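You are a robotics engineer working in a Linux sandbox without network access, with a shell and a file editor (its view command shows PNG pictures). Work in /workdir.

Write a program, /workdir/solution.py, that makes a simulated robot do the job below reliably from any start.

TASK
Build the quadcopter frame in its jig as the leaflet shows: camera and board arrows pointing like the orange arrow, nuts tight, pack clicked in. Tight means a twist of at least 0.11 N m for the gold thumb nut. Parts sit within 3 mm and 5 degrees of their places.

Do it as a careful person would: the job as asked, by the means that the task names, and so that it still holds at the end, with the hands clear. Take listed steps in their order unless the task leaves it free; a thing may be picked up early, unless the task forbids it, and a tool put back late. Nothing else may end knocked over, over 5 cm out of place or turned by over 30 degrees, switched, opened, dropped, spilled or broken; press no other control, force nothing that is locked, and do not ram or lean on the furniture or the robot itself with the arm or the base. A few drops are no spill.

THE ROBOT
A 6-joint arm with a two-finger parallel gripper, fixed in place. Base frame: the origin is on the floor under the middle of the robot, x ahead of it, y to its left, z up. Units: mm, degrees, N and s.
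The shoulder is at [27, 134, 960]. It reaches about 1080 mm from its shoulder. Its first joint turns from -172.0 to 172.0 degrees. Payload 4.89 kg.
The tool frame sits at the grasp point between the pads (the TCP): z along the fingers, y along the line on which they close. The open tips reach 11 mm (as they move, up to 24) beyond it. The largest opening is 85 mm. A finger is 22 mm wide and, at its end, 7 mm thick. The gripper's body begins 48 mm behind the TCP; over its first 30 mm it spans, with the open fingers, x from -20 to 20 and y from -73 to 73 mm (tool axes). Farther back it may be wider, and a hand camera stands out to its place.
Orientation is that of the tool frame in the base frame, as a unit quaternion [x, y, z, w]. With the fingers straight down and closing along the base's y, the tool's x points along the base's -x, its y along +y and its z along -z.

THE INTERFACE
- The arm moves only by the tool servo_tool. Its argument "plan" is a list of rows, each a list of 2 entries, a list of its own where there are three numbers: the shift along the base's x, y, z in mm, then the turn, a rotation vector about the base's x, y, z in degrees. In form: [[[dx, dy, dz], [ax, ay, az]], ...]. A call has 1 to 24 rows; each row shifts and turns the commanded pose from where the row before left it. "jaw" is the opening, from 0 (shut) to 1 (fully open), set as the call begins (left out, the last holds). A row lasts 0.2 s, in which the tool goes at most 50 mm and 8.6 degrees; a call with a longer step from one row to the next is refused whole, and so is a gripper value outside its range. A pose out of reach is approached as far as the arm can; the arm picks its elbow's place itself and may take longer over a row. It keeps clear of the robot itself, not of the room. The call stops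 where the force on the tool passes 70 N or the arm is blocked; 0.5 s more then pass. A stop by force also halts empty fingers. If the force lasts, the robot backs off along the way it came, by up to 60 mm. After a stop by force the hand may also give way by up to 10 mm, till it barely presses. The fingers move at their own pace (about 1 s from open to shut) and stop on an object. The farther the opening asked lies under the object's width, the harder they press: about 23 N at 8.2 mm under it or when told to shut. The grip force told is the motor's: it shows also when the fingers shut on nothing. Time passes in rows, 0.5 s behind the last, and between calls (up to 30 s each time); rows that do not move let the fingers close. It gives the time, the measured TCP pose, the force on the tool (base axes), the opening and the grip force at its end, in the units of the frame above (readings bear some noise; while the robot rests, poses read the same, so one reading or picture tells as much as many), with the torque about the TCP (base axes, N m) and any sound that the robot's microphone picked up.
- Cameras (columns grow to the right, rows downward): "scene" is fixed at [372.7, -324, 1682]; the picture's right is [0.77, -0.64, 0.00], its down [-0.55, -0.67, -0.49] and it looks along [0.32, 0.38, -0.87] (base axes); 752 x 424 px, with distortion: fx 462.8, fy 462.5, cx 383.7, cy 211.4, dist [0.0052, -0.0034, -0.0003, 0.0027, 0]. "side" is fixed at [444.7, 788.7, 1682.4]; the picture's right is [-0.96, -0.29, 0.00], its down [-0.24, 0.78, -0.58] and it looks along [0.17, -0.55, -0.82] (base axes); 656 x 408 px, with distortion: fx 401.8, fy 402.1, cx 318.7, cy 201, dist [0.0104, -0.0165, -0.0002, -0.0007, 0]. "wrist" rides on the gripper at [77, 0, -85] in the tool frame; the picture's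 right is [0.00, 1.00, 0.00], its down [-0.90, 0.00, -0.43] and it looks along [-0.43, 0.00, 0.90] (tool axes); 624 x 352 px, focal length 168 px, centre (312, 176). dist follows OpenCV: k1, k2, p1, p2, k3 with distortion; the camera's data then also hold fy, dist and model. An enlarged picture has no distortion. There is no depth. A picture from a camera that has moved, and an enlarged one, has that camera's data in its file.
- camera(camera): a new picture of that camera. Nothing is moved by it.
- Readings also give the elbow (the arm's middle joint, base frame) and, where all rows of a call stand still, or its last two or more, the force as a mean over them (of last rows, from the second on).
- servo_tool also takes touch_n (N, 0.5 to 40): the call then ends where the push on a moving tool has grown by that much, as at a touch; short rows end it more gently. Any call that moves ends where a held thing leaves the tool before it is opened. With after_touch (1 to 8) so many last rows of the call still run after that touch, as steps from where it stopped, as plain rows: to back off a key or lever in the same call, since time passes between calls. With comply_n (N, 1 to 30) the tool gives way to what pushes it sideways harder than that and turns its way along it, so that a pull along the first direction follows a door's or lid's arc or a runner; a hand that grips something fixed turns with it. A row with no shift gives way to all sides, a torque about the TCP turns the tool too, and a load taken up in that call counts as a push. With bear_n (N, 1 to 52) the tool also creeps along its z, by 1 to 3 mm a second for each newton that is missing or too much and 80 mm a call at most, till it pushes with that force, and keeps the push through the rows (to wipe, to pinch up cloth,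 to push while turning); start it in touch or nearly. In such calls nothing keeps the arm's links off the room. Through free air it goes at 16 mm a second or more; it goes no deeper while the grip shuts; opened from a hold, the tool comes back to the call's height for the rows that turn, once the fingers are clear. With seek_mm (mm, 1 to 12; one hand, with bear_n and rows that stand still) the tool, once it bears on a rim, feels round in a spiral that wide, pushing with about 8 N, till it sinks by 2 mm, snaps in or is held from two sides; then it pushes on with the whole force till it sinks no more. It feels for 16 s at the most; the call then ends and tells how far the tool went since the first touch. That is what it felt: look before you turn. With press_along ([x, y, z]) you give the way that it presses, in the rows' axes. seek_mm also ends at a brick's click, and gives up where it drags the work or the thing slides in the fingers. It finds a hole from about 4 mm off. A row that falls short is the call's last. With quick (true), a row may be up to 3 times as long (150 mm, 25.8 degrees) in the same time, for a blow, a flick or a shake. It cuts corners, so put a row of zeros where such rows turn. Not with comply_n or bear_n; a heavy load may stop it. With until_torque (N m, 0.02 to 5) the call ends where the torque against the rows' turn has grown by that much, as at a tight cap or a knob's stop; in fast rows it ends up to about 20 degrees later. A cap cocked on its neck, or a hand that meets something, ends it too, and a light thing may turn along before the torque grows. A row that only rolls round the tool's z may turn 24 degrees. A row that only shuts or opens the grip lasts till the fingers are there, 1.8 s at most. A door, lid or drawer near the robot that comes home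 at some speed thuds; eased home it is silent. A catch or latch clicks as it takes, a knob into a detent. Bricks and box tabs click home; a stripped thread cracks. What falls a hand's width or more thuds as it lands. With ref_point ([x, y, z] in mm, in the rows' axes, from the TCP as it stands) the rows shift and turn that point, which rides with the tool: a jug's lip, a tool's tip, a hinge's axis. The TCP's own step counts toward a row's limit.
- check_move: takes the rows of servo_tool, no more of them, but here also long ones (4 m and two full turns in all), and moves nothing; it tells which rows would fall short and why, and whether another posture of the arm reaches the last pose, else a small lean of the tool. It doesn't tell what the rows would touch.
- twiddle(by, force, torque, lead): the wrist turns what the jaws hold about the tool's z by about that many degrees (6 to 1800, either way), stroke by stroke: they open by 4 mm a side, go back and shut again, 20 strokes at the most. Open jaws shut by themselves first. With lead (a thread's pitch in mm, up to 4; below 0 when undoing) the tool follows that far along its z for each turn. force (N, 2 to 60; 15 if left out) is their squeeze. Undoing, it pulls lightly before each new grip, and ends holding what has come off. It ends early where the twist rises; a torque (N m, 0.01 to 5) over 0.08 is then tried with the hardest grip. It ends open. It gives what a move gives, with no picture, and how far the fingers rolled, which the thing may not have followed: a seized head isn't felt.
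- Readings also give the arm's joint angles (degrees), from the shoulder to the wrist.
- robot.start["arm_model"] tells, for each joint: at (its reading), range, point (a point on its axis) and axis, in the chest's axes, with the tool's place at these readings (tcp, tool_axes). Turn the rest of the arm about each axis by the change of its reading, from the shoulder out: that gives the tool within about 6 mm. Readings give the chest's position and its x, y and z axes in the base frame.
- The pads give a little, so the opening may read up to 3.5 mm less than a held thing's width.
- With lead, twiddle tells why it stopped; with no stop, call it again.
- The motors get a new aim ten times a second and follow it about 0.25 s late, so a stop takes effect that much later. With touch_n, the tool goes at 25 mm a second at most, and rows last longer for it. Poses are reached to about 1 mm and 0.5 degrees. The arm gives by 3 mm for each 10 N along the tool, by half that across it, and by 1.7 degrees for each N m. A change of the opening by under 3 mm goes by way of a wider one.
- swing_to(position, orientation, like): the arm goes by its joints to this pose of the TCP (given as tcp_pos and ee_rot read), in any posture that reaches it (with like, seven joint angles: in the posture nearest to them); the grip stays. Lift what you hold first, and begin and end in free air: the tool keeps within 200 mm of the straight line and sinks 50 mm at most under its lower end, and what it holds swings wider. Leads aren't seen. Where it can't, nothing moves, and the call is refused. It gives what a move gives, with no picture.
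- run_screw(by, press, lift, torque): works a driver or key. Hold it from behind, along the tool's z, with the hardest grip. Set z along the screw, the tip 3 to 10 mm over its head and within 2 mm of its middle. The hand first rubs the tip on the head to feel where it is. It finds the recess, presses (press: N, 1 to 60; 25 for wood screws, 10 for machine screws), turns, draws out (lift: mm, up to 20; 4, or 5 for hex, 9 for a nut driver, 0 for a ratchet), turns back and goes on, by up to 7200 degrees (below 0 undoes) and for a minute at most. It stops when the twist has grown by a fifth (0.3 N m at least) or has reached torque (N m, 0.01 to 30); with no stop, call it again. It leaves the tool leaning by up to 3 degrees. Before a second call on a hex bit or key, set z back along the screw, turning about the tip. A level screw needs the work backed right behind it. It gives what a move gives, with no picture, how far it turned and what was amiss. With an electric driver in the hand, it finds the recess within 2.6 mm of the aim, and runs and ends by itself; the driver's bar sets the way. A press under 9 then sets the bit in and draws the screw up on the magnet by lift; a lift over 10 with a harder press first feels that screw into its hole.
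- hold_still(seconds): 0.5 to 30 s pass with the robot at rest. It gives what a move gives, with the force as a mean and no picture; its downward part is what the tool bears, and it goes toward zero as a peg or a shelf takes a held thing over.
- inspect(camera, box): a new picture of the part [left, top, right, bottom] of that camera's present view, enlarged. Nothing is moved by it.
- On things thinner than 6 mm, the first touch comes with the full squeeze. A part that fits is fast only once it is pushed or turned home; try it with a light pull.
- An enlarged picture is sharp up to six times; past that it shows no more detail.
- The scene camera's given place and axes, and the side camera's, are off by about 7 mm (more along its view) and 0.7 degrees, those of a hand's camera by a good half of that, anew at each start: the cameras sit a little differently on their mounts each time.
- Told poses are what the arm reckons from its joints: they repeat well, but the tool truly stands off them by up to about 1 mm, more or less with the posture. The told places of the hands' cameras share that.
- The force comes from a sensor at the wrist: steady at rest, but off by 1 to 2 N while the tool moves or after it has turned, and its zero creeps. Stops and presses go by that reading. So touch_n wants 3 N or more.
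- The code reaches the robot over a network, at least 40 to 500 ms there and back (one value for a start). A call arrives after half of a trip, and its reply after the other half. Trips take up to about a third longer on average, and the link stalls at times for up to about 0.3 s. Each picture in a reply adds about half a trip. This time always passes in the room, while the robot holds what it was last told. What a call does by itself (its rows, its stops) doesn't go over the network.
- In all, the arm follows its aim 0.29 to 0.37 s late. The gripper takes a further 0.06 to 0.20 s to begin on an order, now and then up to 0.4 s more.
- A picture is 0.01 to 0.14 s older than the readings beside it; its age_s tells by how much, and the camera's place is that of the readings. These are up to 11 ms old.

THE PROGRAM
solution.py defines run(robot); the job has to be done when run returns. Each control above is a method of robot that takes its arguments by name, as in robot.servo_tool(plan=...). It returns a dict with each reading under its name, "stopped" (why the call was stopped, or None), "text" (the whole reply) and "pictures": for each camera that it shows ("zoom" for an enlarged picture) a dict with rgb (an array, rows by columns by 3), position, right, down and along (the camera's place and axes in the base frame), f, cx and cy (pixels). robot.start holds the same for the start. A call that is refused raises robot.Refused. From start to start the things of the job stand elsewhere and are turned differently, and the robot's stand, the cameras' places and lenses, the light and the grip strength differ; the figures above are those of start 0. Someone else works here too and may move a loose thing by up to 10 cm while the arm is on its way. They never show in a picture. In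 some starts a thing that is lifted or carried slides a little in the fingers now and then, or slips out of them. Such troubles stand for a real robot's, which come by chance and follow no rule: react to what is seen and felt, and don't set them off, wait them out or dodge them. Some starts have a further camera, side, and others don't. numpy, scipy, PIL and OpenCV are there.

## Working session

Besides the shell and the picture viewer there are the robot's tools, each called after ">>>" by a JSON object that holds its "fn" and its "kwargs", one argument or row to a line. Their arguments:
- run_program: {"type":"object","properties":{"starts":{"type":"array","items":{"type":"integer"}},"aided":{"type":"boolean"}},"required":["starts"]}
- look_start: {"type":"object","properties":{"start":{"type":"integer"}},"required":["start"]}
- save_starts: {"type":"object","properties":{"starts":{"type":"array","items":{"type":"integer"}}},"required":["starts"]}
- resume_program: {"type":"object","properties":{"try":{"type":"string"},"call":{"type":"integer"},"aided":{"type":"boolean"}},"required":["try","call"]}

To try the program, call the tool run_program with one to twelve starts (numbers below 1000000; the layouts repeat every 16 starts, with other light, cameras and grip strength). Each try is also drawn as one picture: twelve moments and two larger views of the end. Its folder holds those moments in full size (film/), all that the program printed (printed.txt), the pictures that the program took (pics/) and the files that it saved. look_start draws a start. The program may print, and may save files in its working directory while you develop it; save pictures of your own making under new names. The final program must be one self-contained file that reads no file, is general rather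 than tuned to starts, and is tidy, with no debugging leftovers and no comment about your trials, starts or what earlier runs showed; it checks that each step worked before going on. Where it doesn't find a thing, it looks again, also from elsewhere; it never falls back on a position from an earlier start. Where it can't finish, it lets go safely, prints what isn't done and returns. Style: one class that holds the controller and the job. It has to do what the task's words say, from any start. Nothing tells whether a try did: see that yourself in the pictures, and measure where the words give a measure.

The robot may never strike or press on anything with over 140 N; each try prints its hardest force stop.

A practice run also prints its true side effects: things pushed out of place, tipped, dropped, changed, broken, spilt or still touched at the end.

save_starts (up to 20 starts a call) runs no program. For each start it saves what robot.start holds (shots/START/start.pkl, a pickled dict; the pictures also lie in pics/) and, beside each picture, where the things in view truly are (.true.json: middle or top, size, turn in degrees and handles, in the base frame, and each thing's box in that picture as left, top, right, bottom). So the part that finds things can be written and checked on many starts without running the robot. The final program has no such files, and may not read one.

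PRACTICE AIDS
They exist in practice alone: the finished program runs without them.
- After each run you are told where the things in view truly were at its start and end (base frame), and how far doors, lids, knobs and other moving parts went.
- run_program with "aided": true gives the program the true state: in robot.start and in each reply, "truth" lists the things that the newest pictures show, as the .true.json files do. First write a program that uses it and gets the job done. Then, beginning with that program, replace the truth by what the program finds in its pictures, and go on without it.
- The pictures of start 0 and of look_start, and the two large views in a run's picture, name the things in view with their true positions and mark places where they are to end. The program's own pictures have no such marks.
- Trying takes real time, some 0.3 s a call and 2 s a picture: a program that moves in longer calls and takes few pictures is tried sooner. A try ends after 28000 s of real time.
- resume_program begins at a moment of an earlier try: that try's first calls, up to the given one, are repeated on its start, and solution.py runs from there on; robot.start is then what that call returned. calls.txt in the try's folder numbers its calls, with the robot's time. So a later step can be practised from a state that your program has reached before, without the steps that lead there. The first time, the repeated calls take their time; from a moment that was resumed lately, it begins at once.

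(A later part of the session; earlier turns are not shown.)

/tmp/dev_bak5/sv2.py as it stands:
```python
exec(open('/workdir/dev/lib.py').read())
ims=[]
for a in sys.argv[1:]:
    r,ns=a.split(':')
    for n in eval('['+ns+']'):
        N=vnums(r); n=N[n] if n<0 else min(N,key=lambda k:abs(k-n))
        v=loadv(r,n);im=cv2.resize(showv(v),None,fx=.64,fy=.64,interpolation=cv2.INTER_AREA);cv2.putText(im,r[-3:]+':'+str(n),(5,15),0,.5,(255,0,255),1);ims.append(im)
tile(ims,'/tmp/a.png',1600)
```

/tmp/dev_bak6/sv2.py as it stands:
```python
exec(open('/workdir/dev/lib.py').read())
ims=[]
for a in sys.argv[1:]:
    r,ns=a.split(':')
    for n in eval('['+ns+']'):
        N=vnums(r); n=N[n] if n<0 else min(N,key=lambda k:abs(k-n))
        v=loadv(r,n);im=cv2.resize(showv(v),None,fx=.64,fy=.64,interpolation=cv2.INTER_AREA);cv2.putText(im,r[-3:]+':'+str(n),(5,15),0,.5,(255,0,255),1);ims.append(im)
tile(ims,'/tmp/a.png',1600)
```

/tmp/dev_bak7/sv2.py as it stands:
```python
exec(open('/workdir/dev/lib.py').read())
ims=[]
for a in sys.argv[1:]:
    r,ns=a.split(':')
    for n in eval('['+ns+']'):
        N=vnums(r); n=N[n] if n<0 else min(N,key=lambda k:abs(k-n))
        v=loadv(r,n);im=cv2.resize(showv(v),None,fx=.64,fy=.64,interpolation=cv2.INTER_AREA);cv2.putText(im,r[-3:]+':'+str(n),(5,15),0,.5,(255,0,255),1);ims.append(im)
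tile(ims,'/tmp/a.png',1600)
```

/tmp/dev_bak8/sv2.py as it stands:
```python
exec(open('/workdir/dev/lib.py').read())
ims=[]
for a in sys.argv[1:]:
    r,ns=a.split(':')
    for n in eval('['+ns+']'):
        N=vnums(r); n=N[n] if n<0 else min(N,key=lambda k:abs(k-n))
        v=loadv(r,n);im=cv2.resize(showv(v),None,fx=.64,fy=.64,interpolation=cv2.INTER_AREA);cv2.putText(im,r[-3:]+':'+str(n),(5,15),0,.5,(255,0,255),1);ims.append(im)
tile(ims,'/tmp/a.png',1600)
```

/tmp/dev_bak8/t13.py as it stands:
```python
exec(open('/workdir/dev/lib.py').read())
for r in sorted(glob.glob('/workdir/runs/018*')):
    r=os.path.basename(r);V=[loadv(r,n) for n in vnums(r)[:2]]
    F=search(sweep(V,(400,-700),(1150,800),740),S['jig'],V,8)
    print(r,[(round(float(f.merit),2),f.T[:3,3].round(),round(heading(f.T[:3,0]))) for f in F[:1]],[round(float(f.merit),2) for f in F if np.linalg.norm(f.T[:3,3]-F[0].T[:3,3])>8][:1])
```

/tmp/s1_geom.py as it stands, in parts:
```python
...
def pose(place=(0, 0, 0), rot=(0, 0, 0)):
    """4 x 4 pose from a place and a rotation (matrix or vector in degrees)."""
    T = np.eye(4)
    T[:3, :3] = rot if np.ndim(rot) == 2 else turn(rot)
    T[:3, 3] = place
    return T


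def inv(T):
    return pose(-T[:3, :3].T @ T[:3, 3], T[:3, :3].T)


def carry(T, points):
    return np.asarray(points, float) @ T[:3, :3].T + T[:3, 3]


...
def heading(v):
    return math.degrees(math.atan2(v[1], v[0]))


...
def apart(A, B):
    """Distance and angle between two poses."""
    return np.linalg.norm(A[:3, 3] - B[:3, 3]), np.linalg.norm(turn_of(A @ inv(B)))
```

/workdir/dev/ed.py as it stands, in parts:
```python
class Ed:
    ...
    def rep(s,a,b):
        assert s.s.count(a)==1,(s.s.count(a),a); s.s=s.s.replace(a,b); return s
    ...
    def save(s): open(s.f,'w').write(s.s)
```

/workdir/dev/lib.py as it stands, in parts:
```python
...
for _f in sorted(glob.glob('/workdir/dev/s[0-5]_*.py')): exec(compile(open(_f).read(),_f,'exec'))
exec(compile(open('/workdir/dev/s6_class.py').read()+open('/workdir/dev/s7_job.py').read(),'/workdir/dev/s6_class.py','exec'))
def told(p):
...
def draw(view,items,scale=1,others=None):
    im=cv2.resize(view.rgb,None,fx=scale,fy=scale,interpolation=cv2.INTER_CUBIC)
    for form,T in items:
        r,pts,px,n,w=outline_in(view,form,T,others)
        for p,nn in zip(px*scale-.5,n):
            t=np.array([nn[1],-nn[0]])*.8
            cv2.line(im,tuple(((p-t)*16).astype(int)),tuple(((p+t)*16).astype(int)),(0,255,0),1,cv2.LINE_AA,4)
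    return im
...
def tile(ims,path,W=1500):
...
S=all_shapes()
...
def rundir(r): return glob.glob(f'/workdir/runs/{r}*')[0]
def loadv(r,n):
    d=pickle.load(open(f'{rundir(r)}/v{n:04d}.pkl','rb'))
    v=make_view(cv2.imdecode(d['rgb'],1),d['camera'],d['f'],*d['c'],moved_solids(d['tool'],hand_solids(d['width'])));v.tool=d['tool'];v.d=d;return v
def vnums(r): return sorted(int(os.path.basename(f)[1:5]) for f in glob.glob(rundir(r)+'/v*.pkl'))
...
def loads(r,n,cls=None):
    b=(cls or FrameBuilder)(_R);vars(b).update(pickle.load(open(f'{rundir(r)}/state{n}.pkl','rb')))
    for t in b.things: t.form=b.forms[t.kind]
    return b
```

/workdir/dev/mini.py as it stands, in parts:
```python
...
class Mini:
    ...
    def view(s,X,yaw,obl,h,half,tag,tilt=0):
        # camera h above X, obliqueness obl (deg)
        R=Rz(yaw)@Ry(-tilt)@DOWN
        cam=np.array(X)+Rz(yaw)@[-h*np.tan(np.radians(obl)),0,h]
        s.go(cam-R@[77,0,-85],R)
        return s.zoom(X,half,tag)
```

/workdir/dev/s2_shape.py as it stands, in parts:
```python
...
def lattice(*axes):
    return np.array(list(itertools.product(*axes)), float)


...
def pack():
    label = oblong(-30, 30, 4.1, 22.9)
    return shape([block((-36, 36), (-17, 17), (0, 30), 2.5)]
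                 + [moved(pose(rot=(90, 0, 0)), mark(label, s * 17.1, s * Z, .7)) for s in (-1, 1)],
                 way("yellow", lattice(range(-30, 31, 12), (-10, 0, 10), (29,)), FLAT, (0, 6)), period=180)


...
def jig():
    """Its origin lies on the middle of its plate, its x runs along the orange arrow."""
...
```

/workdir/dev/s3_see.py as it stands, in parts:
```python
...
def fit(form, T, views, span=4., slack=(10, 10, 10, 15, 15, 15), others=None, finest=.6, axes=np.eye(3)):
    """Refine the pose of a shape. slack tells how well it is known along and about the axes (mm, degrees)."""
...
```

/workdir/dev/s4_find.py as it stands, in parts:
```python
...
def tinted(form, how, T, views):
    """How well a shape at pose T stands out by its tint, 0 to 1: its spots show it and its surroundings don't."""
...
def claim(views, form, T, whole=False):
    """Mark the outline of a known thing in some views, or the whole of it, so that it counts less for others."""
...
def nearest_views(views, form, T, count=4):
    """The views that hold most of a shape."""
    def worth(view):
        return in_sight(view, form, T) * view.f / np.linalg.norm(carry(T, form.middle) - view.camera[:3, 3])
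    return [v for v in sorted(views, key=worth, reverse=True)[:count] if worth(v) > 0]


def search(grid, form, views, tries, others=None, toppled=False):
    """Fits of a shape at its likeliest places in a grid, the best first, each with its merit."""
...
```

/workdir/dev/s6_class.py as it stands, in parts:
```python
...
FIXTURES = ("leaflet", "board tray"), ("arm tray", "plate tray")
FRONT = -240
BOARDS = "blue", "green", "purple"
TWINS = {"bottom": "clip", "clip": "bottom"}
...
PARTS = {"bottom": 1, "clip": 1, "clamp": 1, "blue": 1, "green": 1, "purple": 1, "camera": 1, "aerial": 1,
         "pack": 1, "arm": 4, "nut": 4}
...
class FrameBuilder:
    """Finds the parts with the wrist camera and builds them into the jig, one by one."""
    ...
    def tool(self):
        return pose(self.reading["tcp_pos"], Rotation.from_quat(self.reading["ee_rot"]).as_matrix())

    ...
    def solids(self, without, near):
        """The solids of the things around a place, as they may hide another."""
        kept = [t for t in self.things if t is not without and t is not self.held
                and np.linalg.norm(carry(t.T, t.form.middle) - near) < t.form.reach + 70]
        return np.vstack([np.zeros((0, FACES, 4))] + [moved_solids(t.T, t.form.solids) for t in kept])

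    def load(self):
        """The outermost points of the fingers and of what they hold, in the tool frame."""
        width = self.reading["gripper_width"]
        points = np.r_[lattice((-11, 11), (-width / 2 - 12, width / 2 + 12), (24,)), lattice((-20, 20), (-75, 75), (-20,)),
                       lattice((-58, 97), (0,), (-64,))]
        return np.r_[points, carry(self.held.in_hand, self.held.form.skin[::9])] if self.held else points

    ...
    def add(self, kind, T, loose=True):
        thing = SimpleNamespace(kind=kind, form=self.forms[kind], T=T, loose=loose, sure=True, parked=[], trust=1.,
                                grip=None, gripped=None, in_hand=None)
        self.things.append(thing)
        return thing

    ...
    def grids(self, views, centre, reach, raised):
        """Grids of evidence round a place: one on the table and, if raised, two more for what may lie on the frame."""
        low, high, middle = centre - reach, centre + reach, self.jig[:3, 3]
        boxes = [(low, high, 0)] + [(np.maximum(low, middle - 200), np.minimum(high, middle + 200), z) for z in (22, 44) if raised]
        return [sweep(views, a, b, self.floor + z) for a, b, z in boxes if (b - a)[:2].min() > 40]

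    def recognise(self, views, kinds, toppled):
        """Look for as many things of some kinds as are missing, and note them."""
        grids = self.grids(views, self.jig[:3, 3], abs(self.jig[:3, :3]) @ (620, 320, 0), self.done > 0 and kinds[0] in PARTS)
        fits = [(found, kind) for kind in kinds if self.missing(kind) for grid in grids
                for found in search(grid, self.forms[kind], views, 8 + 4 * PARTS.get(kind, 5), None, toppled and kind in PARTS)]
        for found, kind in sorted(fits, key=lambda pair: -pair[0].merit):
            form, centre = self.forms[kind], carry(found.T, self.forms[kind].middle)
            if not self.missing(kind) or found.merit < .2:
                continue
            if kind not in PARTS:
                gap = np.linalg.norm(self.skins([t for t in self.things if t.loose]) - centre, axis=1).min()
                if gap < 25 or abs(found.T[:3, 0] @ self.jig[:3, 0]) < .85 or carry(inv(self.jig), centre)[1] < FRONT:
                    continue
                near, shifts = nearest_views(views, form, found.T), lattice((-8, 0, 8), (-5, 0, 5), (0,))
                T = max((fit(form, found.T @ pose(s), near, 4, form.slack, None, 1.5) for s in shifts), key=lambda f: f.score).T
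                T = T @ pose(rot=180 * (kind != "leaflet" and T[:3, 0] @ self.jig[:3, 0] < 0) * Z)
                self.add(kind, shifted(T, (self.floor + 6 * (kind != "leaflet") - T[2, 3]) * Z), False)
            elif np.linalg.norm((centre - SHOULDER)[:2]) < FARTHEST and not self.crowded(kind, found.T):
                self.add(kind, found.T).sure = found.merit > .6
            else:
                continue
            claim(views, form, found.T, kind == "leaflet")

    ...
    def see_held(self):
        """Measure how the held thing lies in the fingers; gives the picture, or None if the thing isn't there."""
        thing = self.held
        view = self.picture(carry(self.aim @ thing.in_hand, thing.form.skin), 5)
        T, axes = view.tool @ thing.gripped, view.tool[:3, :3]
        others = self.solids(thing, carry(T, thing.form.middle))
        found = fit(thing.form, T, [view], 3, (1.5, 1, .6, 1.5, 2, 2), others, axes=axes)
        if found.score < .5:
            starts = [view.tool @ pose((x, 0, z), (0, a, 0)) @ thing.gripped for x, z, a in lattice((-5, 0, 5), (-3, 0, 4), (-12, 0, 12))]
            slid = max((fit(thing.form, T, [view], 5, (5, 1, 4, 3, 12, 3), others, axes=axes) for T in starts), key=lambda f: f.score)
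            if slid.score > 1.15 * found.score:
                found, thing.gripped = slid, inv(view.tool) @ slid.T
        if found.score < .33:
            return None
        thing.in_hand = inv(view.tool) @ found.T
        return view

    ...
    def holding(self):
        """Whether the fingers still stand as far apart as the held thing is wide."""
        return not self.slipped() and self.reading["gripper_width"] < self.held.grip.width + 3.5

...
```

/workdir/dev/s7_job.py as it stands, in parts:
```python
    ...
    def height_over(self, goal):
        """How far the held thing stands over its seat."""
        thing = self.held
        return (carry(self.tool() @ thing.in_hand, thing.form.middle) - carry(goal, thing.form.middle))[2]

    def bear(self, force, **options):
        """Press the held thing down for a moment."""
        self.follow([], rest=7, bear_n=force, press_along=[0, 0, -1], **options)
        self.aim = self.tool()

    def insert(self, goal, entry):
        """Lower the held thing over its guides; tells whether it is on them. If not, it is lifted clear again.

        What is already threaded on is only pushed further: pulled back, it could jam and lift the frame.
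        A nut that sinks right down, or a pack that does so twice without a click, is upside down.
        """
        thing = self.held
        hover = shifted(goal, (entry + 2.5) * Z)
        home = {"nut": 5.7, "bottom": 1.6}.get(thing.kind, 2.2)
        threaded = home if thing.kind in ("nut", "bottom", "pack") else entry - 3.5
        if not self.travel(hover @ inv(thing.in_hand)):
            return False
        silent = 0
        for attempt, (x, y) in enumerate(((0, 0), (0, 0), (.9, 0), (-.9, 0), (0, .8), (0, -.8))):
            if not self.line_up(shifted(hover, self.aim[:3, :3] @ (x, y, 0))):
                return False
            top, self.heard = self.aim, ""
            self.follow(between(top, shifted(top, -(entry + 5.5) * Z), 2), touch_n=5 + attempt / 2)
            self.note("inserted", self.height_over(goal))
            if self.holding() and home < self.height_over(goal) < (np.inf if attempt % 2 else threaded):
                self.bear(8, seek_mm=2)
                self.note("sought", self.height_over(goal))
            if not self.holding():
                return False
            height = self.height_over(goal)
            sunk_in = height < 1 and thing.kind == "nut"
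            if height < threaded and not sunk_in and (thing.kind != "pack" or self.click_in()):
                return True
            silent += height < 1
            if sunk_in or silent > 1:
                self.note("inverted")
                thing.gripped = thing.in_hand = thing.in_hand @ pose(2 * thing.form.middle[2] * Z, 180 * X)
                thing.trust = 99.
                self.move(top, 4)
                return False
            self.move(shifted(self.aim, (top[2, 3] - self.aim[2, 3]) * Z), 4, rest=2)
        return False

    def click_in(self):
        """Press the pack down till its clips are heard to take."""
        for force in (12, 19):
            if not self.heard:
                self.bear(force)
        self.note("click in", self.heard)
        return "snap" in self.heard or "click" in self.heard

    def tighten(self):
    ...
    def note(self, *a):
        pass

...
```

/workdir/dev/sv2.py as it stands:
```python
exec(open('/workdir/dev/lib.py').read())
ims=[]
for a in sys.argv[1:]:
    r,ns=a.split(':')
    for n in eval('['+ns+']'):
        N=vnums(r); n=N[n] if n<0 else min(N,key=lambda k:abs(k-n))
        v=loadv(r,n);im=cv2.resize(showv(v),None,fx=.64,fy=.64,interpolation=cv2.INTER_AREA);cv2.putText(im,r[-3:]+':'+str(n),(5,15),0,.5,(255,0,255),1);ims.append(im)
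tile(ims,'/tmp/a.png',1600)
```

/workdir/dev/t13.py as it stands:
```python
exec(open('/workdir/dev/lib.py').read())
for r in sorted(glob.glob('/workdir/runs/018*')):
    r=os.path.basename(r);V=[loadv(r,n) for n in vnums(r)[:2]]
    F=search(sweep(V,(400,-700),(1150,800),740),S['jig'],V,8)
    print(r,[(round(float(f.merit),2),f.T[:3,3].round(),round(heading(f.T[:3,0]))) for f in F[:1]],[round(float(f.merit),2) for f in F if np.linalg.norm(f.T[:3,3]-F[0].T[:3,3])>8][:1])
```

```bash
cd /workdir/dev; python sv2.py "033_start315:665,671,673,675,677,680,682,686"; grep -h "heard" /workdir/runs/0[23]*/log.txt | grep '\*' | sed 's/.*heard/heard/; s/row [0-9]*/row/' | cut -c1-60 | sort | uniq -c | sort -rn | head; for d in /workdir/runs/0{26,28,29,30,31,33}*; do [ -f $d/log.txt ] && grep -A2 "heard: snap" $d/log.txt | tr -s ' ' | cut -c1-130 | grep -v "click in\|insert " | tr '\n' ' ' | cut -c1-200 && echo; done | grep . ; sed -n 430,441p /workdir/runs/033_start315/log.txt | cut -c1-220
```

```text
     31 heard: snap / stopped in row: TOUCH
     29 heard: thud
      2 heard: snap
      1 heard: pop / stops so far: 1, the hardest at 70 N / stopped 
 609 1277.8 * servo_tool {'touch_n': 5.0} z827.60 F [0. 0. 0.1] M [-0.02 0.01 -0.03] w 34.00 | heard: snap / stopped in row 10: TO  609 1277.8 inserted 0.22  613 1282.5 in place <fit 0.81 m0.00 seen17
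 737 1370.8 * servo_tool {'bear_n': 12, 'press_along': [0, 0, -1]} z827.00 F [-3.3 0.1 10.4] M [-0.1 0.04 -0.03] w 34.10 | mean fo  741 1375.4 in place <fit 0.81 m0.00 seen171 [[746.01 199.43 795.16] 
 868 1570.2 * servo_tool {'touch_n': 5.0} z825.60 F [ 0.4 0.5 -0.1] M [-0.11 0.03 -0.01] w 34.00 | heard: snap / stopped in row 10  868 1570.2 inserted -0.87  872 1574.9 in place <fit 0.82 m0.00 seen1
 705 1449.5 * servo_tool {'touch_n': 5.0} z825.90 F [ 0.1 -0.6 0.9] M [0.06 0.02 0.04] w 34.00 | heard: snap / stopped in row 10:   705 1449.5 inserted 0.24  709 1454.9 in place <fit 0.82 m0.00 seen17
 902 1693.5 * servo_tool {'bear_n': 19, 'press_along': [0, 0, -1]} z830.40 F [-5.1 -0.3 16.9] M [0.35 0.06 0.01] w 33.90 | mean fo  903 1694.5 * servo_tool {} z830.60 F [-5.1 -0.1 15.2] M [ 0.35 0.03 
 729 1393.7 * servo_tool {'touch_n': 5.0} z826.40 F [-0.1 -0.3 -1. ] M [ 0.05 0.03 -0.03] w 34.00 | heard: snap / stopped in row 1  729 1393.7 inserted -0.06  733 1397.8 in place <fit 0.85 m0.00 seen1
 740 1327.6 * servo_tool {'touch_n': 5.0} z826.30 F [-0.1 -0.7 -0.6] M [ 0.07 -0.01 0.01] w 34.00 | heard: snap / stopped in row 1  740 1327.6 inserted 0.10  744 1332.1 in place <fit 0.84 m0.00 seen17
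 874 1710.1 * servo_tool {'touch_n': 5.0} z827.00 F [ 0.4 -0.3 -0.5] M [0.01 0.04 0. ] w 34.00 | heard: snap / stopped in row 10:   874 1710.1 inserted 0.50  878 1714.2 in place <fit 0.82 m0.00 seen17
 678 1261.1 * servo_tool {'touch_n': 5.0} z831.30 F [ 0.1 0.9 -2.3] M [-0.01 -0.06 0. ] w 34.10 | heard: snap / stopped in row 8:   678 1261.1 inserted 4.08  680 1263.0 see_held -> <..> [[-0.03 -0.1 3
 863 1440.8 * servo_tool {'touch_n': 5.0} z824.90 F [0.8 0.2 1.6] M [0.22 0.08 0.04] w 33.90 | heard: snap / stopped in row 10: TO  863 1440.8 inserted 0.09  867 1444.3 in place <fit 0.87 m0.00 seen19
 589 1061.6 * servo_tool {'touch_n': 5.0} z825.90 F [ 0.2 0.4 -1.7] M [-0.07 0.01 0.01] w 34.00 | heard: snap / stopped in row 10:  589 1061.6 inserted 0.49  593 1065.7 in place <fit 0.86 m0.00 seen19
 879 1550.7 * servo_tool {'touch_n': 5.0} z827.30 F [-0.4 0.4 -2. ] M [-0.02 -0.02 0.03] w 34.00 | heard: snap / stopped in row 10  879 1550.7 inserted 0.27  883 1555.3 in place <fit 0.85 m0.00 seen17
 524 892.1 * servo_tool {'touch_n': 5.0} z825.40 F [-0.2 -0.2 0. ] M [-0.11 -0.04 0.01] w 34.00 | heard: snap / stopped in row 10:  524 892.1 inserted -0.42  528 895.7 in place <fit 0.82 m0.00 seen172
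 673 1253.8     line up [[-1.08 -0.06 -0.84] [-0.8  0.2  0.2]]
 675 1256.1     see_held -> <..> [[ 1.21  0.5  32.33] [  -0.1 -179.8   -0.3]]
 675 1256.1     line up [[-0.09  1.09  0.41] [ 0.   0.2 -0.2]]
 677 1258.3     see_held -> <..> [[ 1.18  0.46 32.34] [  -0.1 -179.9   -0.4]]
 677 1258.3     line up [[ 0.16 -0.31 -0.03] [-0.1 -0.6  0.2]]
 678 1261.1     * servo_tool {'touch_n': 5.0} z831.30 F [ 0.1  0.9 -2.3] M [-0.01 -0.06  0.  ] w 34.10 | heard: snap / stopped in row 8: TOUCH
 678 1261.1     inserted 4.08
 680 1263.0     see_held -> <..> [[-0.03 -0.1  36.09] [   0.1 -179.9    0.2]]
 680 1263.0     line up [[ 1.3  -1.24 -4.78] [ 0.3 -0.5  0.1]]
 682 1265.7     see_held -> <..> [[ 0.01 -0.09 36.1 ] [   0.1 -179.8    0.3]]
 682 1265.7     line up [[-0.32 -0.09  0.56] [0.4 0.3 0.1]]
 683 1268.4     * servo_tool {'touch_n': 5.5} z837.20 F [-0.7 -0.3 -2.1] M [ 0.06 -0.07  0.02] w 34.10 | stopped in row 8: TOUCH
```

View /tmp/a.png

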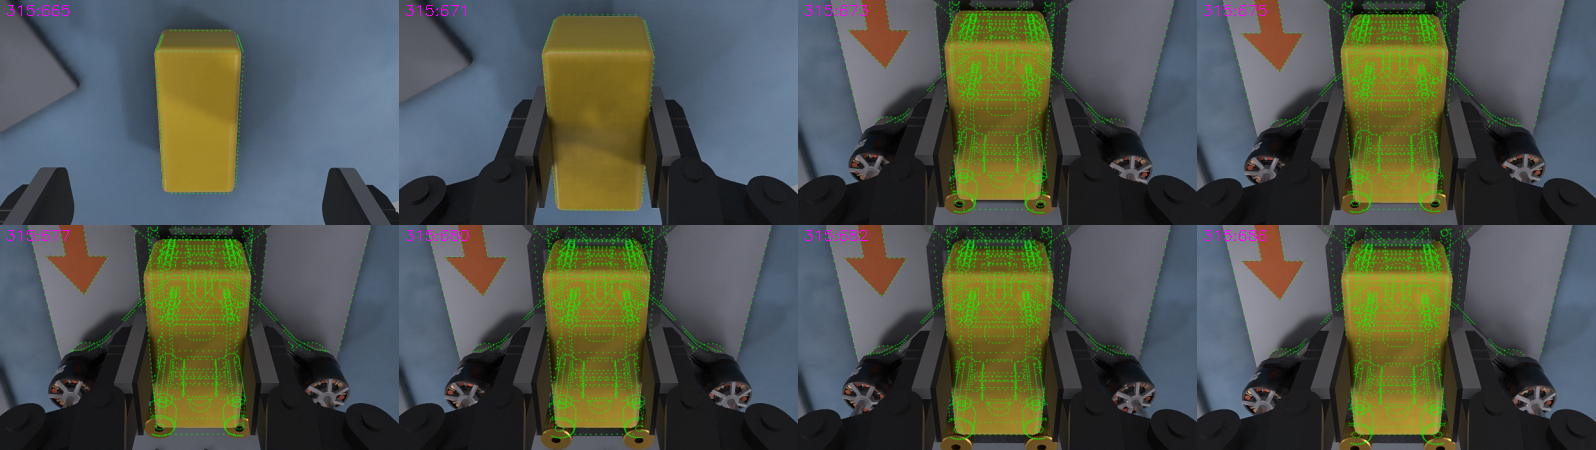

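```bash
cd /workdir/dev; cat /tmp/t19.py | head -30; cat > /tmp/t31.py <<'E'
exec(open('/workdir/dev/lib.py').read())
r='033_start315'
G=None
for n in (671,673,675,677,680):
    v=loadv(r,n);k,H=v.d['held'][:2]
    if G is None: G=H
    form=S[k];axes=v.tool[:3,:3]
    f=fit(form,v.tool@G,[v],3,(1.5,1,.6,1.5,2,2),None,axes=axes)
    t=time.time()
    starts=[v.tool@pose((x,0,z),(0,a,0))@G for x,z,a in lattice((-5,0,5),(-3,0,4),(-12,0,12))]
    s=max((fit(form,T,[v],5,(5,1,4,3,12,3),None,axes=axes) for T in starts),key=lambda f:f.score)
    print(n,round(f.score,2),(inv(v.tool)@f.T)[:3,3],round(s.score,2),(inv(v.tool)@s.T)[:3,3],round(time.time()-t,2))
E
python /tmp/t31.py; cat /tmp/t13.py | head -40
```

```text
exec(open('/workdir/dev/lib.py').read())
def at(r,n):
    st=max(k for k in (int(x[5:-4]) for x in os.listdir(rundir(r)) if x.startswith('state')) if k<n)
    b=loads(r,st); v=loadv(r,n); fixed=[t for t in b.things if not t.loose]
    b.things=list(fixed)
    for k,T in v.d['things']:
        if not any(t.kind==k and np.allclose(t.T,T) for t in fixed): b.add(k,T)
    b.aim=v.tool
    return b,st
if __name__=='__main__':
  for r,n,kind in (('029_start295',497,'clamp'),('029_start301',601,'nut')):
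    b,st=at(r,n)
    t=[t for t in b.things if t.kind==kind and t.loose and b.on_jig(t)][0]
    for k in range(4):
        t0=time.process_time(); w=b.plan_drag(t)
        print(r,st,carry(inv(b.jig)@t.T,t.form.middle).round(),w and (carry(inv(b.jig)@w[0],24.3*Z).round(),round(lean_of(w[0])),(w[1]@b.jig[:3,:3]).round()),'%.1f s'%(time.process_time()-t0))
        if w:
            T0=t.T; t.T=shifted(t.T,w[1]); print('   options after',len(b.pick_options(t,False))); t.T=T0
    b.n=n; b.level=0
    state={k:v for k,v in vars(b).items() if k not in ('robot','forms','grips','reading')}
    for t in b.things: t.form=None
    pickle.dump(state,open(rundir(r)+f'/state{n}.pkl','wb'))
  b,_=at('029_start291',869); t=[t for t in b.things if t.kind=='pack'][0]
  V=[loadv('029_start291',n) for n in (867,869)]
  for n in ((867,869),(883,885),(841,843)):
    V=[loadv('029_start291',k) for k in n]; T=[T for k,T in V[1].d['things'] if k=='pack'][0]; T=fit(t.form,T,V,5,t.form.slack).T
    over=nudged(T,np.r_[0,0,0,180*T[:3,0]],carry(T,t.form.middle)); print(n,T[2,2],fit(t.form,T,V,1.5).score,fit(t.form,over,V,1.5).score)
671 0.85 [-0.36 -0.09 32.17] 0.89 [-0.2  -0.06 31.93] 0.14
673 0.52 [ 1.22  0.47 32.33] 0.89 [-0.01 -0.12 36.  ] 0.14
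675 0.51 [ 1.21  0.5  32.33] 0.89 [-0.04 -0.09 36.  ] 0.14
677 0.53 [ 1.18  0.46 32.34] 0.89 [-0.04 -0.11 36.02] 0.15
680 0.37 [-0.03  0.29 32.38] 0.89 [-0.03 -0.1  36.09] 0.14
exec(open('/workdir/dev/lib.py').read())
def state_before(r,n):
    k=max(k for k in (int(f.split('state')[1][:-4]) for f in glob.glob(rundir(r)+'/state*')) if k<=n);return loads(r,k)
ims=[]
for r,kind,sets in (('028_start274','clamp',[(371,378),(379,408),(409,420)]),('028_start280','green',[(291,298),(303,332),(337,348)])):
  for a,z in sets:
    b=state_before(r,a);b.forget([t for t in b.things if t.kind==kind][0])
    V=[loadv(r,n) for n in vnums(r) if a<=n<=z]
    for t in b.things: claim(V,t.form,t.T,t.kind=='leaflet')
    t0=time.process_time();b.recognise(V,[kind],True);dt=time.process_time()-t0
    for t in [t for t in b.things if t.kind==kind]:
        near=nearest_views(V,t.form,t.T)
        p=b.plan_parking(t)
        print(r,len(V),kind,carry(t.T,t.form.middle).round(1),'tilt %.0f'%angle(t.T[:3,2],Z),t.sure,'%.1fs'%dt,p and 'w%.0f pitch %.0f d%.1f picklean %.0f droplean %.0f goaltilt %.0f'%(p.grip.width,p.grip.pitch,p.depth,lean_of(t.T@p.grip.T),lean_of(p.goal@p.grip.T),angle(p.goal[:3,2],Z)))
        ims+=[crop(v,t.form,t.T,2,20) for v in near[:3]]
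        break
    else: print(r,len(V),'not found')
tile(ims,'/tmp/a.png')
```

```bash
cd /workdir/dev; cat > /tmp/t32.py <<'E'
exec(open('/workdir/dev/lib.py').read())
from multiprocessing import Pool
def go(r):
    out=[];G=None;last=None;N=0
    b=FrameBuilder(_R)
    for n in vnums(r):
        d=pickle.load(open(f'{rundir(r)}/v{n:04d}.pkl','rb'))
        if not d['held']: last=None;continue
        v=loadv(r,n);k,H=v.d['held'][:2]
        if last!=k: G=H
        last=k;N+=1
        b.things=[]
        for kk,T in d['things']: b.add(kk,T)
        form=S[k];axes=v.tool[:3,:3]
        own=[t for t in b.things if t.kind==k]
        others=b.solids(None,carry(v.tool@G,form.middle))
        f=fit(form,v.tool@G,[v],3,(1.5,1,.6,1.5,2,2),others,axes=axes)
        starts=[v.tool@pose((x,0,z),(0,a,0))@G for x,z,a in lattice((-5,0,5),(-3,0,4),(-12,0,12))]
        s=max((fit(form,T,[v],5,(5,1,4,3,12,3),others,axes=axes) for T in starts),key=lambda f:f.score)
        if s.score>1.15*f.score:
            if f.score>=.5:
                dm=carry(inv(v.tool)@s.T,form.middle)-carry(inv(v.tool)@f.T,form.middle)
                out.append(f'{r[-3:]}:{n} {k} {f.score:.2f}->{s.score:.2f} d{dm.round(1)} a{apart(f.T,s.T)[1]:.1f}')
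            G=inv(v.tool)@s.T
    return N,out
R=[os.path.basename(d) for d in sorted(glob.glob('/workdir/runs/033*'))+sorted(glob.glob('/workdir/runs/029*')) if os.path.exists(d+'/log.txt')]
with Pool(3) as p: res=p.map(go,R)
print(sum(n for n,_ in res))
for _,o in res:
    for x in o[:8]: print(x)
E
nproc; time OMP_NUM_THREADS=1 python /tmp/t32.py; grep -n "things" tail_dev.py | head
```

```text
2
1111
312:576 nut 0.71->0.85 d[ 1.3 -0.1 -1.7] a0.7
315:147 arm 0.59->0.70 d[ 1.5  0.1 -1.9] a1.1
315:173 arm 0.64->0.77 d[ 1.3  0.5 -1.9] a1.5
315:283 clamp 0.66->0.83 d[-0.5 -0.1  0.8] a1.0
315:673 pack 0.52->0.89 d[-1.4 -0.7  3.7] a0.8
315:741 pack 0.74->0.86 d[ 0.2 -0.  -0.6] a1.2
315:799 pack 0.51->0.74 d[ 1.7 -0.7 -4.1] a4.0
315:808 pack 0.64->0.85 d[-0.7  0.1 -0. ] a1.4
315:867 pack 0.79->0.92 d[-1.1  0.7 -0.3] a8.3
316:122 nut 0.65->0.75 d[ 1.4 -0.2 -1.9] a0.7
316:638 clip 0.50->0.58 d[ 0.1  0.  -1.4] a1.2
316:757 nut 0.59->0.78 d[ 0.6  0.1 -0.3] a5.3
316:858 pack 0.79->0.92 d[ 0.5 -0.2 -2.1] a1.7
318:81 bottom 0.63->0.72 d[ 0.4  0.1 -1.1] a1.1
319:517 aerial 0.71->0.89 d[-0.9  0.1  2.3] a1.8
319:535 aerial 0.55->0.68 d[-0.4 -0.1  2. ] a4.6
319:860 pack 0.54->0.63 d[-0.9  0.3  0.5] a1.9
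403:521 pack 0.71->0.90 d[ 0.3  0.  -0.8] a1.4
288:603 camera 0.61->0.76 d[ 0.3 -0.1 -1. ] a1.2
288:631 camera 0.52->0.60 d[ 0.9 -0.2 -0.2] a4.2
288:895 pack 0.54->0.86 d[-1.1  0.1  3. ] a1.1
291:970 pack 0.54->0.90 d[ 1.2 -0.1 -2. ] a7.5
291:1058 pack 0.61->0.88 d[-0.7 -0.  -0.1] a1.4
291:1092 pack 0.74->0.88 d[ 1.3 -0.  -0.5] a1.5
291:1133 pack 0.54->0.91 d[ 1.1 -0.1 -2. ] a6.9
291:1142 pack 0.57->0.88 d[-0.2  0.3 -0.2] a6.6
291:1193 pack 0.65->0.85 d[-1.   0.1  0. ] a1.6
291:1269 pack 0.52->0.89 d[-1.7 -0.1 -0.8] a1.4
291:1357 pack 0.65->0.89 d[ 1.2 -0.4 -1.6] a1.6
293:310 arm 0.51->0.63 d[1.4 0.4 0.7] a2.1
293:400 arm 0.56->0.65 d[-0.3  0.9  0.5] a0.2
295:483 nut 0.54->0.69 d[ 0.7  0.  -1. ] a4.8
301:502 camera 0.54->0.63 d[ 0.8 -0.1 -1.2] a1.5
6:STATE = ("aim", "mount", "things", "jig", "frame", "held", "floor", "done")
50:                         held=self.held and (self.held.kind, self.held.in_hand), things=[(t.kind, t.T) for t in self.things if t is not self.held]),
55:        n = len(self.things)
57:        self.note("recognised", *[fmt(t) + "?" * (not t.sure) for t in self.things[n:]])
103:        forms = [t.form for t in self.things]
104:        for t in self.things:
107:        for t, f in zip(self.things, forms):
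140:        for t in b.things:
real	2m53.240s
user	5m29.008s
sys	0m1.078s
```

```bash
cd /workdir/dev; cat ed.py; cat > /tmp/e40.py <<'E'
import sys; sys.path.insert(0,'/workdir/dev')
from ed import Ed
e=Ed('s6_class.py')
e.rep('''FRONT = -240
''','''# The leaflet stands behind the jig, the plate tray lies before it, and the other trays lie beside it.
SIDES = {"leaflet": Y, "plate tray": -Y, "board tray": X, "arm tray": X}
FRONT = -240
''')
e.rep('''                if gap < 25 or abs(found.T[:3, 0] @ self.jig[:3, 0]) < .85 or carry(inv(self.jig), centre)[1] < FRONT:
''','''                x, y, _ = carry(inv(self.jig), centre)
                if gap < 25 or abs(found.T[:3, 0] @ self.jig[:3, 0]) < .85 or y < FRONT or SIDES[kind] @ (abs(x), y, 0) < 110:
''')
e.rep('''        if found.score < .5:
            starts = [view.tool @ pose((x, 0, z), (0, a, 0)) @ thing.gripped for x, z, a in lattice((-5, 0, 5), (-3, 0, 4), (-12, 0, 12))]
            slid = max((fit(thing.form, T, [view], 5, (5, 1, 4, 3, 12, 3), others, axes=axes) for T in starts), key=lambda f: f.score)
            if slid.score > 1.15 * found.score:
                found, thing.gripped = slid, inv(view.tool) @ slid.T
''','''        starts = [view.tool @ pose((x, 0, z), (0, a, 0)) @ thing.gripped for x, z, a in lattice((-5, 0, 5), (-3, 0, 4), (-12, 0, 12))]
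        slid = max((fit(thing.form, T, [view], 5, (5, 1, 4, 3, 12, 3), others, axes=axes) for T in starts), key=lambda f: f.score)
        if slid.score > 1.15 * found.score:
            found, thing.gripped = slid, inv(view.tool) @ slid.T
''')
e.save()
e=Ed('s7_job.py')
e.rep('''            if self.holding() and home < self.height_over(goal) < (np.inf if attempt % 2 else threaded):
''','''            if self.holding() and not self.clicked() and home < self.height_over(goal) < (np.inf if attempt % 2 else threaded):
''')
e.rep('''            if not self.holding():
                return False
            height = self.height_over(goal)
            sunk_in = height < 1 and thing.kind == "nut"
            if height < threaded and not sunk_in and (thing.kind != "pack" or self.click_in()):
                return True
''','''            height = self.height_over(goal)
            for force in (12, 19):
                if thing.kind == "pack" and self.holding() and height < threaded and not self.clicked():
                    self.bear(force)
            if self.clicked() or not self.holding():
                return self.clicked()
            sunk_in = height < 1 and thing.kind == "nut"
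            if height < threaded and not sunk_in and thing.kind != "pack":
                return True
''')
e.rep('''    def click_in(self):
        """Press the pack down till its clips are heard to take."""
        for force in (12, 19):
            if not self.heard:
                self.bear(force)
        self.note("click in", self.heard)
        return "snap" in self.heard or "click" in self.heard
''','''    def clicked(self):
        """Whether the clips have been heard to take the held pack."""
        return self.held.kind == "pack" and ("snap" in self.heard or "click" in self.heard)
''')
e.rep('''        What is already threaded on is only pushed further: pulled back, it could jam and lift the frame.
''','''        What is already threaded on or has clicked is never pulled back, since it could lift the frame.
''')
e.save()
E
python /tmp/e40.py; grep -n "click_in" *.py; cat > /tmp/t33.py <<'E'
exec(open('/workdir/dev/lib.py').read())
for r in ('033_start313','028_start272','029_start295'):
    st=min(int(x[5:-4]) for x in os.listdir(rundir(r)) if x.startswith('state'))
    b=loads(r,st); b.things=[t for t in b.things if t.kind=='jig']
    N=vnums(r); V=[loadv(r,n) for n in N[2:17]+N[17:23:3]]
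    for v in V: v.camera=v.tool@b.mount
    for t in b.things: claim(V,t.form,t.T)
    for kinds in (*FIXTURES,list(PARTS)[:-2],list(PARTS)[-2:]): b.recognise(V,kinds,False)
    print(r,[(t.kind,*carry(inv(b.jig)@t.T,t.form.middle).round().astype(int).tolist(),t.sure) for t in b.things])
E
time python /tmp/t33.py
```

```text
class Ed:
    def __init__(s,f): s.f='/workdir/dev/'+f; s.s=open(s.f).read()
    def rep(s,a,b):
        assert s.s.count(a)==1,(s.s.count(a),a); s.s=s.s.replace(a,b); return s
    def cut(s,a,b,new):
        i=s.s.index(a); j=s.s.index(b,i) if b else len(s.s); s.s=s.s[:i]+new+s.s[j:]; return s
    def save(s): open(s.f,'w').write(s.s)
final_v1.py:1705:            if height < threaded and not sunk_in and (thing.kind != "pack" or self.click_in()):
final_v1.py:1716:    def click_in(self):
033_start313 [('jig', 0, 0, 4, True), ('board tray', 290, 2, 7, True), ('plate tray', -9, -196, 3, True), ('arm tray', -297, -12, 2, True), ('clamp', 202, 70, 13, True), ('purple', 378, -11, 13, True), ('bottom', 23, -117, 30, False), ('clip', 279, -236, 3, False), ('pack', 521, -90, 10, False), ('blue', 295, 69, 13, False), ('green', 378, 69, 13, False), ('camera', -121, -34, 10, False), ('aerial', 89, 30, 7, False), ('nut', 217, 9, 5, True), ('nut', 295, -192, -2, False), ('arm', -27, 46, 19, np.False_), ('nut', 100, -108, 2, False), ('arm', -439, 36, 20, False), ('arm', -330, 28, 32, np.False_), ('nut', 144, 276, 13, False), ('arm', -268, -131, 4, False)]
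028_start272 [('jig', 0, 0, 4, True), ('leaflet', 0, 236, 124, True), ('board tray', 290, 3, 7, True), ('arm tray', -289, 31, 2, True), ('plate tray', 11, -175, 3, True), ('clamp', 202, 70, 13, True), ('pack', 353, -192, 9, True), ('purple', 378, -10, 12, True), ('green', 378, 70, 13, True), ('blue', 295, 70, 13, True), ('bottom', -24, -119, 29, True), ('camera', 261, 222, 10, True), ('clip', 134, -209, 16, True), ('aerial', 106, 34, 7, False), ('nut', 353, 155, -1, True), ('nut', 250, -183, -1, True), ('nut', 321, -54, 5, True), ('nut', 105, -49, 5, True), ('arm', -490, 4, 14, True), ('arm', -160, 85, 19, False), ('arm', -156, -190, 25, False), ('arm', -313, 41, 29, False)]
029_start295 [('jig', 0, 0, 4, True), ('leaflet', -41, 256, 124, True), ('board tray', 290, 2, 7, True), ('arm tray', -294, -15, 2, True), ('plate tray', 0, -181, 3, True), ('clamp', 202, 70, 13, True), ('clip', 315, -198, 1, True), ('purple', 378, -10, 12, True), ('aerial', 53, -81, 15, True), ('green', 378, 70, 12, True), ('blue', 295, 70, 12, True), ('pack', 207, -92, 15, True), ('camera', 504, -35, 10, True), ('bottom', -86, -143, 32, True), ('nut', 126, 123, -1, True), ('nut', 40, 125, -1, True), ('arm', -118, 133, 5, True), ('nut', -35, -66, 5, True), ('arm', 26, 67, 19, True), ('nut', 143, 51, 2, True), ('arm', -366, -146, 17, False), ('arm', -339, 7, 19, False)]
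real	0m58.803s
user	0m59.845s
sys	0m0.912s
```

```bash
cd /workdir/dev; sed -n 285,317p s2_shape.py; cat s3_see.py | sed -n 60,175p; cat > /tmp/t34.py <<'E'
exec(open('/workdir/dev/lib.py').read())
ims=[]
for r,ref in (('033_start313','021_start217'),('029_start295','029_start295'),('033_start318','033_start318'),('033_start316','033_start316'),('033_start315','033_start315')):
    st=lambda r:min(int(x[5:-4]) for x in os.listdir(rundir(r)) if x.startswith('state'))
    b=loads(r,st(r)); b.things=[t for t in b.things if t.kind=='jig']
    a=loads(ref,st(ref)); T=b.jig@inv(a.jig)@[t.T for t in a.things if t.kind=='leaflet'][0]
    N=vnums(r); V=[loadv(r,n) for n in N[2:17]+N[17:23:3]]
    for v in V: v.camera=v.tool@b.mount
    for t in b.things: claim(V,t.form,t.T)
    form=S['leaflet'];near=nearest_views(V,form,T)
    f=fit(form,T,near,4,form.slack,None,1.5);print(r,'true',round(f.score,2),round(tinted(form,form.ways[0],f.T,near),2),round(f.seen/form.reach/4,2),form.ways[0].tint)
    if r.endswith('313'): ims+=[draw(v,[(form,f.T)]) for v in near]
    g=b.grids(V,b.jig[:3,3],abs(b.jig[:3,:3])@(620,320,0),False)[0]
    print([(*carry(inv(b.jig)@f.T,form.middle)[:2].round().astype(int).tolist(),int(heading((inv(b.jig)@f.T)[:3,0])),round(float(f.merit),2)) for f in search(g,form,V,28)[:8]])
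tile(ims,'/tmp/a.png',1300)
E
time python /tmp/t34.py
```

```text
        pieces += [block((s * 50, s * 81.8), (-18, 18), (0, 9.7), 1.2, .7, 3, .3),
                   block((s * 82.8, s * 89.9), (-18, 18), (0, 14.8), 1.2, .7, 3, .3)]
    return shape(pieces, slack=(20, 20, 10, .1, .1, 6))


def tray(x, y, rests, covered=()):
    """A flat tray with rests on it, bare or covered by parts, each given by its middle, half sizes and height."""
    return shape([slab(corners(x, y), -6, 0, step=6, foot=0)]
                 + [slab(oblong(a - da, a + da, b - db, b + db), 0, h, weight=weight, step=3, foot=0)
                    for group, weight in ((rests, 1), (covered, 0)) for a, b, da, db, h in group], slack=FIXED)


def leaflet():
    sheet = pose((0, 0, 3), (60, 0, 0))
    return shape([moved(sheet, slab(oblong(-210, 210, 1.5, 297), -2, 0, step=8, foot=0)),
                  slab(oblong(-210, 210, 0, 160), 0, 3, step=40, weight=0)], slack=FIXED)


def all_shapes():
    return {"jig": jig(), "leaflet": leaflet(),
            "arm tray": tray(129, 99, [(x, y, dx, dy, 10) for x in (-96, -32, 32, 96)
                                       for y, dx, dy in ((40, 12, 9), (-30, 11, 4))]),
            "plate tray": tray(204, 41.3, [(x, 0, 5, 20, 12) for x in (-150.5, -55.5, 55.5, 150.5)]),
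            "board tray": tray(139, 111.5, [(x, y, 1.5, 1.5, 9) for x in (-110, 15) for y in (4, -38)]
                               + [(-13, -15, 2, 6, 20)],
                               [(-86.5, 69.5, 12.5, 12.5, 12), (6.5, 69.5, 10.5, 10.5, 12), (89.5, 69.5, 10.5, 10.5, 12),
                                (89.5, -10.5, 10.5, 10.5, 12)]),
            "bottom": bottom_plate(), "arm": motor_arm(), "clamp": clamp_plate(),
            "blue": board("navy", ((-15.5, -8.5), (-6, 6))),
            "green": board("green", ((-16, -6), (-5, 5)), ((-2, 2), (10, 14))),
            "purple": board("purple", ((-15.5, -6.5), (-8, 8)), ((-2.5, 6.5), (-14, -10))),
            "camera": camera_mount(), "aerial": aerial_mount(), "clip": clip_plate(), "nut": thumb_nut(), "pack": pack()}

    across = np.cross(tangent, sight)
    foreshortened = np.linalg.norm(across, axis=1)
    across = unit(across)
    outward = np.where(side != 0, side, np.sign((across * (n1 + n2)).sum(1)))
    crease = front1 & front2
    offset = np.where(crease[:, None], unit(n1 + n2), across * outward[:, None])
    weight = weight * foreshortened * (front1 | front2 | (side != 0)) * np.where(crease & (radius > .3), .3, 1)
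    return at + radius[:, None] * offset, weight


def outline_in(view, form, T, others=None, every=1):
    """The edge points of a shape at pose T that a view can show: rows, points, pixels, normals, weights."""
    rows = np.arange(0, len(form.edges), every)
    eye = view.camera[:3, 3]
    own_eye = carry(inv(T), eye)
    own, weight = contour(form.edges[rows], own_eye)
    points = carry(T, own)
    pixels = project(view, points)
    keep = (weight > 0) & (pixels > 3).all(1) & (pixels < view.size - 3).all(1)
    keep[keep] = ~hidden(own[keep], own_eye, form.solids)
    for solids in (view.blockers, others):
        keep[keep] = ~hidden(points[keep], eye, solids, -.3 if solids is view.blockers else .4)
    rows, points, pixels = rows[keep], points[keep], pixels[keep]
    along = unit(project(view, points + .1 * form.edges[rows, 3:6] @ T[:3, :3].T) - pixels)
    return rows, points, pixels, np.c_[-along[:, 1], along[:, 0]], weight[keep] * every


def edge_evidence(view, pixels, normals, level, reach):
    """Up to four image edges that cross each normal: their offsets in pixels and their strengths, 0 to 1."""
    steps = np.arange(-reach - 1, reach + 2, dtype=np.float32)
    where = (pixels[:, None] / level - .5 + steps[:, None] * normals[:, None]).astype(np.float32)
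    gx, gy = (cv2.remap(g, where, None, cv2.INTER_LINEAR) / np.float32(STEPS_PER_SLOPE) for g in slopes(view, level))
    nx, ny = (normals[:, k, None, None].astype(np.float32) for k in (0, 1))
    across, along = ((gx * nx + gy * ny) ** 2).sum(2), ((gy * nx - gx * ny) ** 2).sum(2)
    size = np.sqrt(across)
    before, here, after = size[:, :-2], size[:, 1:-1], size[:, 2:]
    strength = (across / (across + 4 * along + .028 ** 2))[:, 1:-1] * ((here >= before) & (here > after))
    strength *= cv2.remap(view.fresh, (where[:, 1:-1] + .5) * level - .5, None, cv2.INTER_NEAREST)
    offset = steps[1:-1] + np.clip(.5 * (after - before) / (2 * here - before - after + 1e-9), -.5, .5)
    best = np.argsort(-strength * (1 + .1 * np.minimum(here, 1)), axis=1)[:, :4]
    return np.take_along_axis(offset, best, 1) * level, np.take_along_axis(strength, best, 1)


def pull(view, points, normals):
    """How far each point's image goes along its normal, in pixels, per mm that the point moves."""
    R = view.camera[:3, :3]
    p = (points - view.camera[:3, 3]) @ R
    return np.c_[normals, -(normals * p[:, :2]).sum(1) / p[:, 2]] @ R.T * (view.f / p[:, 2:])


def measure(view, form, T, span, others=None, every=1):
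    """Edge candidates within span mm of a shape's outline, in mm, and how a move of the shape shifts that outline."""
    centre = carry(T, form.middle)
    depth = (centre - view.camera[:3, 3]) @ view.camera[:3, 2]
    if depth < 20:
        return None
    rows, points, pixels, normals, weight = outline_in(view, form, T, others, every)
    if len(rows) < 6:
        return None
    scale = view.f / depth
    level = 1 if span * scale < 11 else 2 if span * scale < 24 else 4
    offset, strength = edge_evidence(view, pixels, normals, level, max(3, int(span * scale / level)))
    g = pull(view, points, normals) / scale
    return SimpleNamespace(offset=offset / scale, strength=strength, weight=weight, grain=np.full(len(rows), level / scale),
                           J=np.c_[g, np.radians(np.cross(points - centre, g))], rows=rows, points=points)


def joined(items):
    return SimpleNamespace(**{k: np.concatenate([getattr(m, k) for m in items]) for k in vars(items[0])})


def matches(m, shift, blur):
    """For each outline point, once shifted: the offset of its likeliest image edge and that edge's merit."""
    merit = m.strength * np.exp(-.5 * (m.offset - shift[:, None]) ** 2 / (blur ** 2 + (.8 * m.grain[:, None]) ** 2))
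    pick = np.arange(len(shift)), merit.argmax(1)
    return m.offset[pick], merit[pick]


def settle(m, J, blurs, stiffness, rest):
    """Robust least squares for the step that lays the outline on image edges, with a spring towards rest."""
    step = np.zeros(J.shape[1])
    for blur in blurs:
        offset, merit = matches(m, J @ step, blur)
        w = m.weight * merit / (blur ** 2 + (.8 * m.grain) ** 2) / 20
        step = np.linalg.solve(J.T @ (J * w[:, None]) + stiffness, J.T @ (w * offset) + stiffness @ rest)
    return step


def fit(form, T, views, span=4., slack=(10, 10, 10, 15, 15, 15), others=None, finest=.6, axes=np.eye(3)):
    """Refine the pose of a shape. slack tells how well it is known along and about the axes (mm, degrees)."""
    first, both = T, np.kron(np.eye(2), axes)
    stiffness = both @ np.diag(1 / np.square(slack, dtype=float)) @ both.T
    while True:
        last = span <= finest
        found = [measure(v, form, T, max(span, .6), others, 2 if span > 2 else 1) for v in views]
        found = [m for m in found if m]
        if not found:
            return SimpleNamespace(T=T, score=0., seen=0.)
        m, centre = joined(found), carry(T, form.middle)
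        rest = np.r_[carry(first, form.middle) - centre, turn_of(first @ inv(T))]
        step = settle(m, m.J, span * np.array([.5, .5, .4, .33, .27, .22]) * (.5 if last else 1), stiffness, rest)
        T = nudged(T, step, centre)
        if last:
            merit = matches(m, m.J @ step, .15)[1]
            lengthwise = abs(form.edges[m.rows, 3]) > .8
            shares = [(merit[k] @ m.weight[k] + .3) / (m.weight[k].sum() + 1) for k in (lengthwise, ~lengthwise)]
            return SimpleNamespace(T=T, score=float(np.sqrt(np.prod(shares))), seen=float(m.weight.sum()))
        span *= .6


def sunk(form, T, views):
    """How strongly some views speak for (above 0) or against the countersinks being on the underside at pose T."""
    facing = [v for v in views if unit(v.camera[:3, 3] - T[:3, 3]) @ T[:3, 2] < -.3]
    found = [m for m in (measure(v, form.underside, T, 1) for v in facing) if m]
    return sum((matches(m, 0 * m.weight, .1)[1] - .28) @ m.weight for m in found)

033_start313 true 0.91 1.0 1.38 dark
[(-9, -183, 0, 0.32), (-9, -160, 0, 0.31), (-6, -160, 0, 0.3), (-357, -182, 0, 0.23), (-190, -183, 0, 0.22), (-182, -183, 0, 0.22), (-19, -183, 0, 0.21), (411, -184, 0, 0.18)]
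029_start295 true 0.88 1.0 1.43 dark
[(-41, 256, 7, 0.88), (-52, 255, 7, 0.69), (-33, 257, 7, 0.56), (187, -183, 0, 0.37), (1, -146, 0, 0.34), (1, -146, 0, 0.34), (189, -183, 0, 0.28), (18, -183, 0, 0.26)]
033_start318 true 0.88 1.0 1.53 dark
[(-41, 255, -2, 0.89), (-33, 255, -2, 0.47), (-25, -139, 0, 0.33), (-5, -183, 0, 0.25), (-30, -183, 0, 0.18), (357, -182, 0, 0.14), (-199, -184, 0, 0.14), (342, -182, 0, 0.13)]
033_start316 true 0.73 1.0 1.49 dark
[(-77, 228, 1, 0.63), (-88, 227, 1, 0.46), (-68, 227, 1, 0.39), (-62, 226, 0, 0.31), (-137, -185, 0, 0.21), (400, -179, 0, 0.17), (42, -184, 0, 0.17), (-311, -187, 0, 0.16)]
033_start315 true 0.9 1.0 1.39 dark
[(15, 282, -1, 0.9), (6, 282, -1, 0.72), (5, 283, -1, 0.59), (23, 281, -1, 0.53), (-33, 284, -1, 0.45), (9, -229, -179, 0.43), (0, -152, 0, 0.39), (5, -229, -179, 0.37)]
real	0m15.831s
user	0m19.854s
sys	0m0.527s
```

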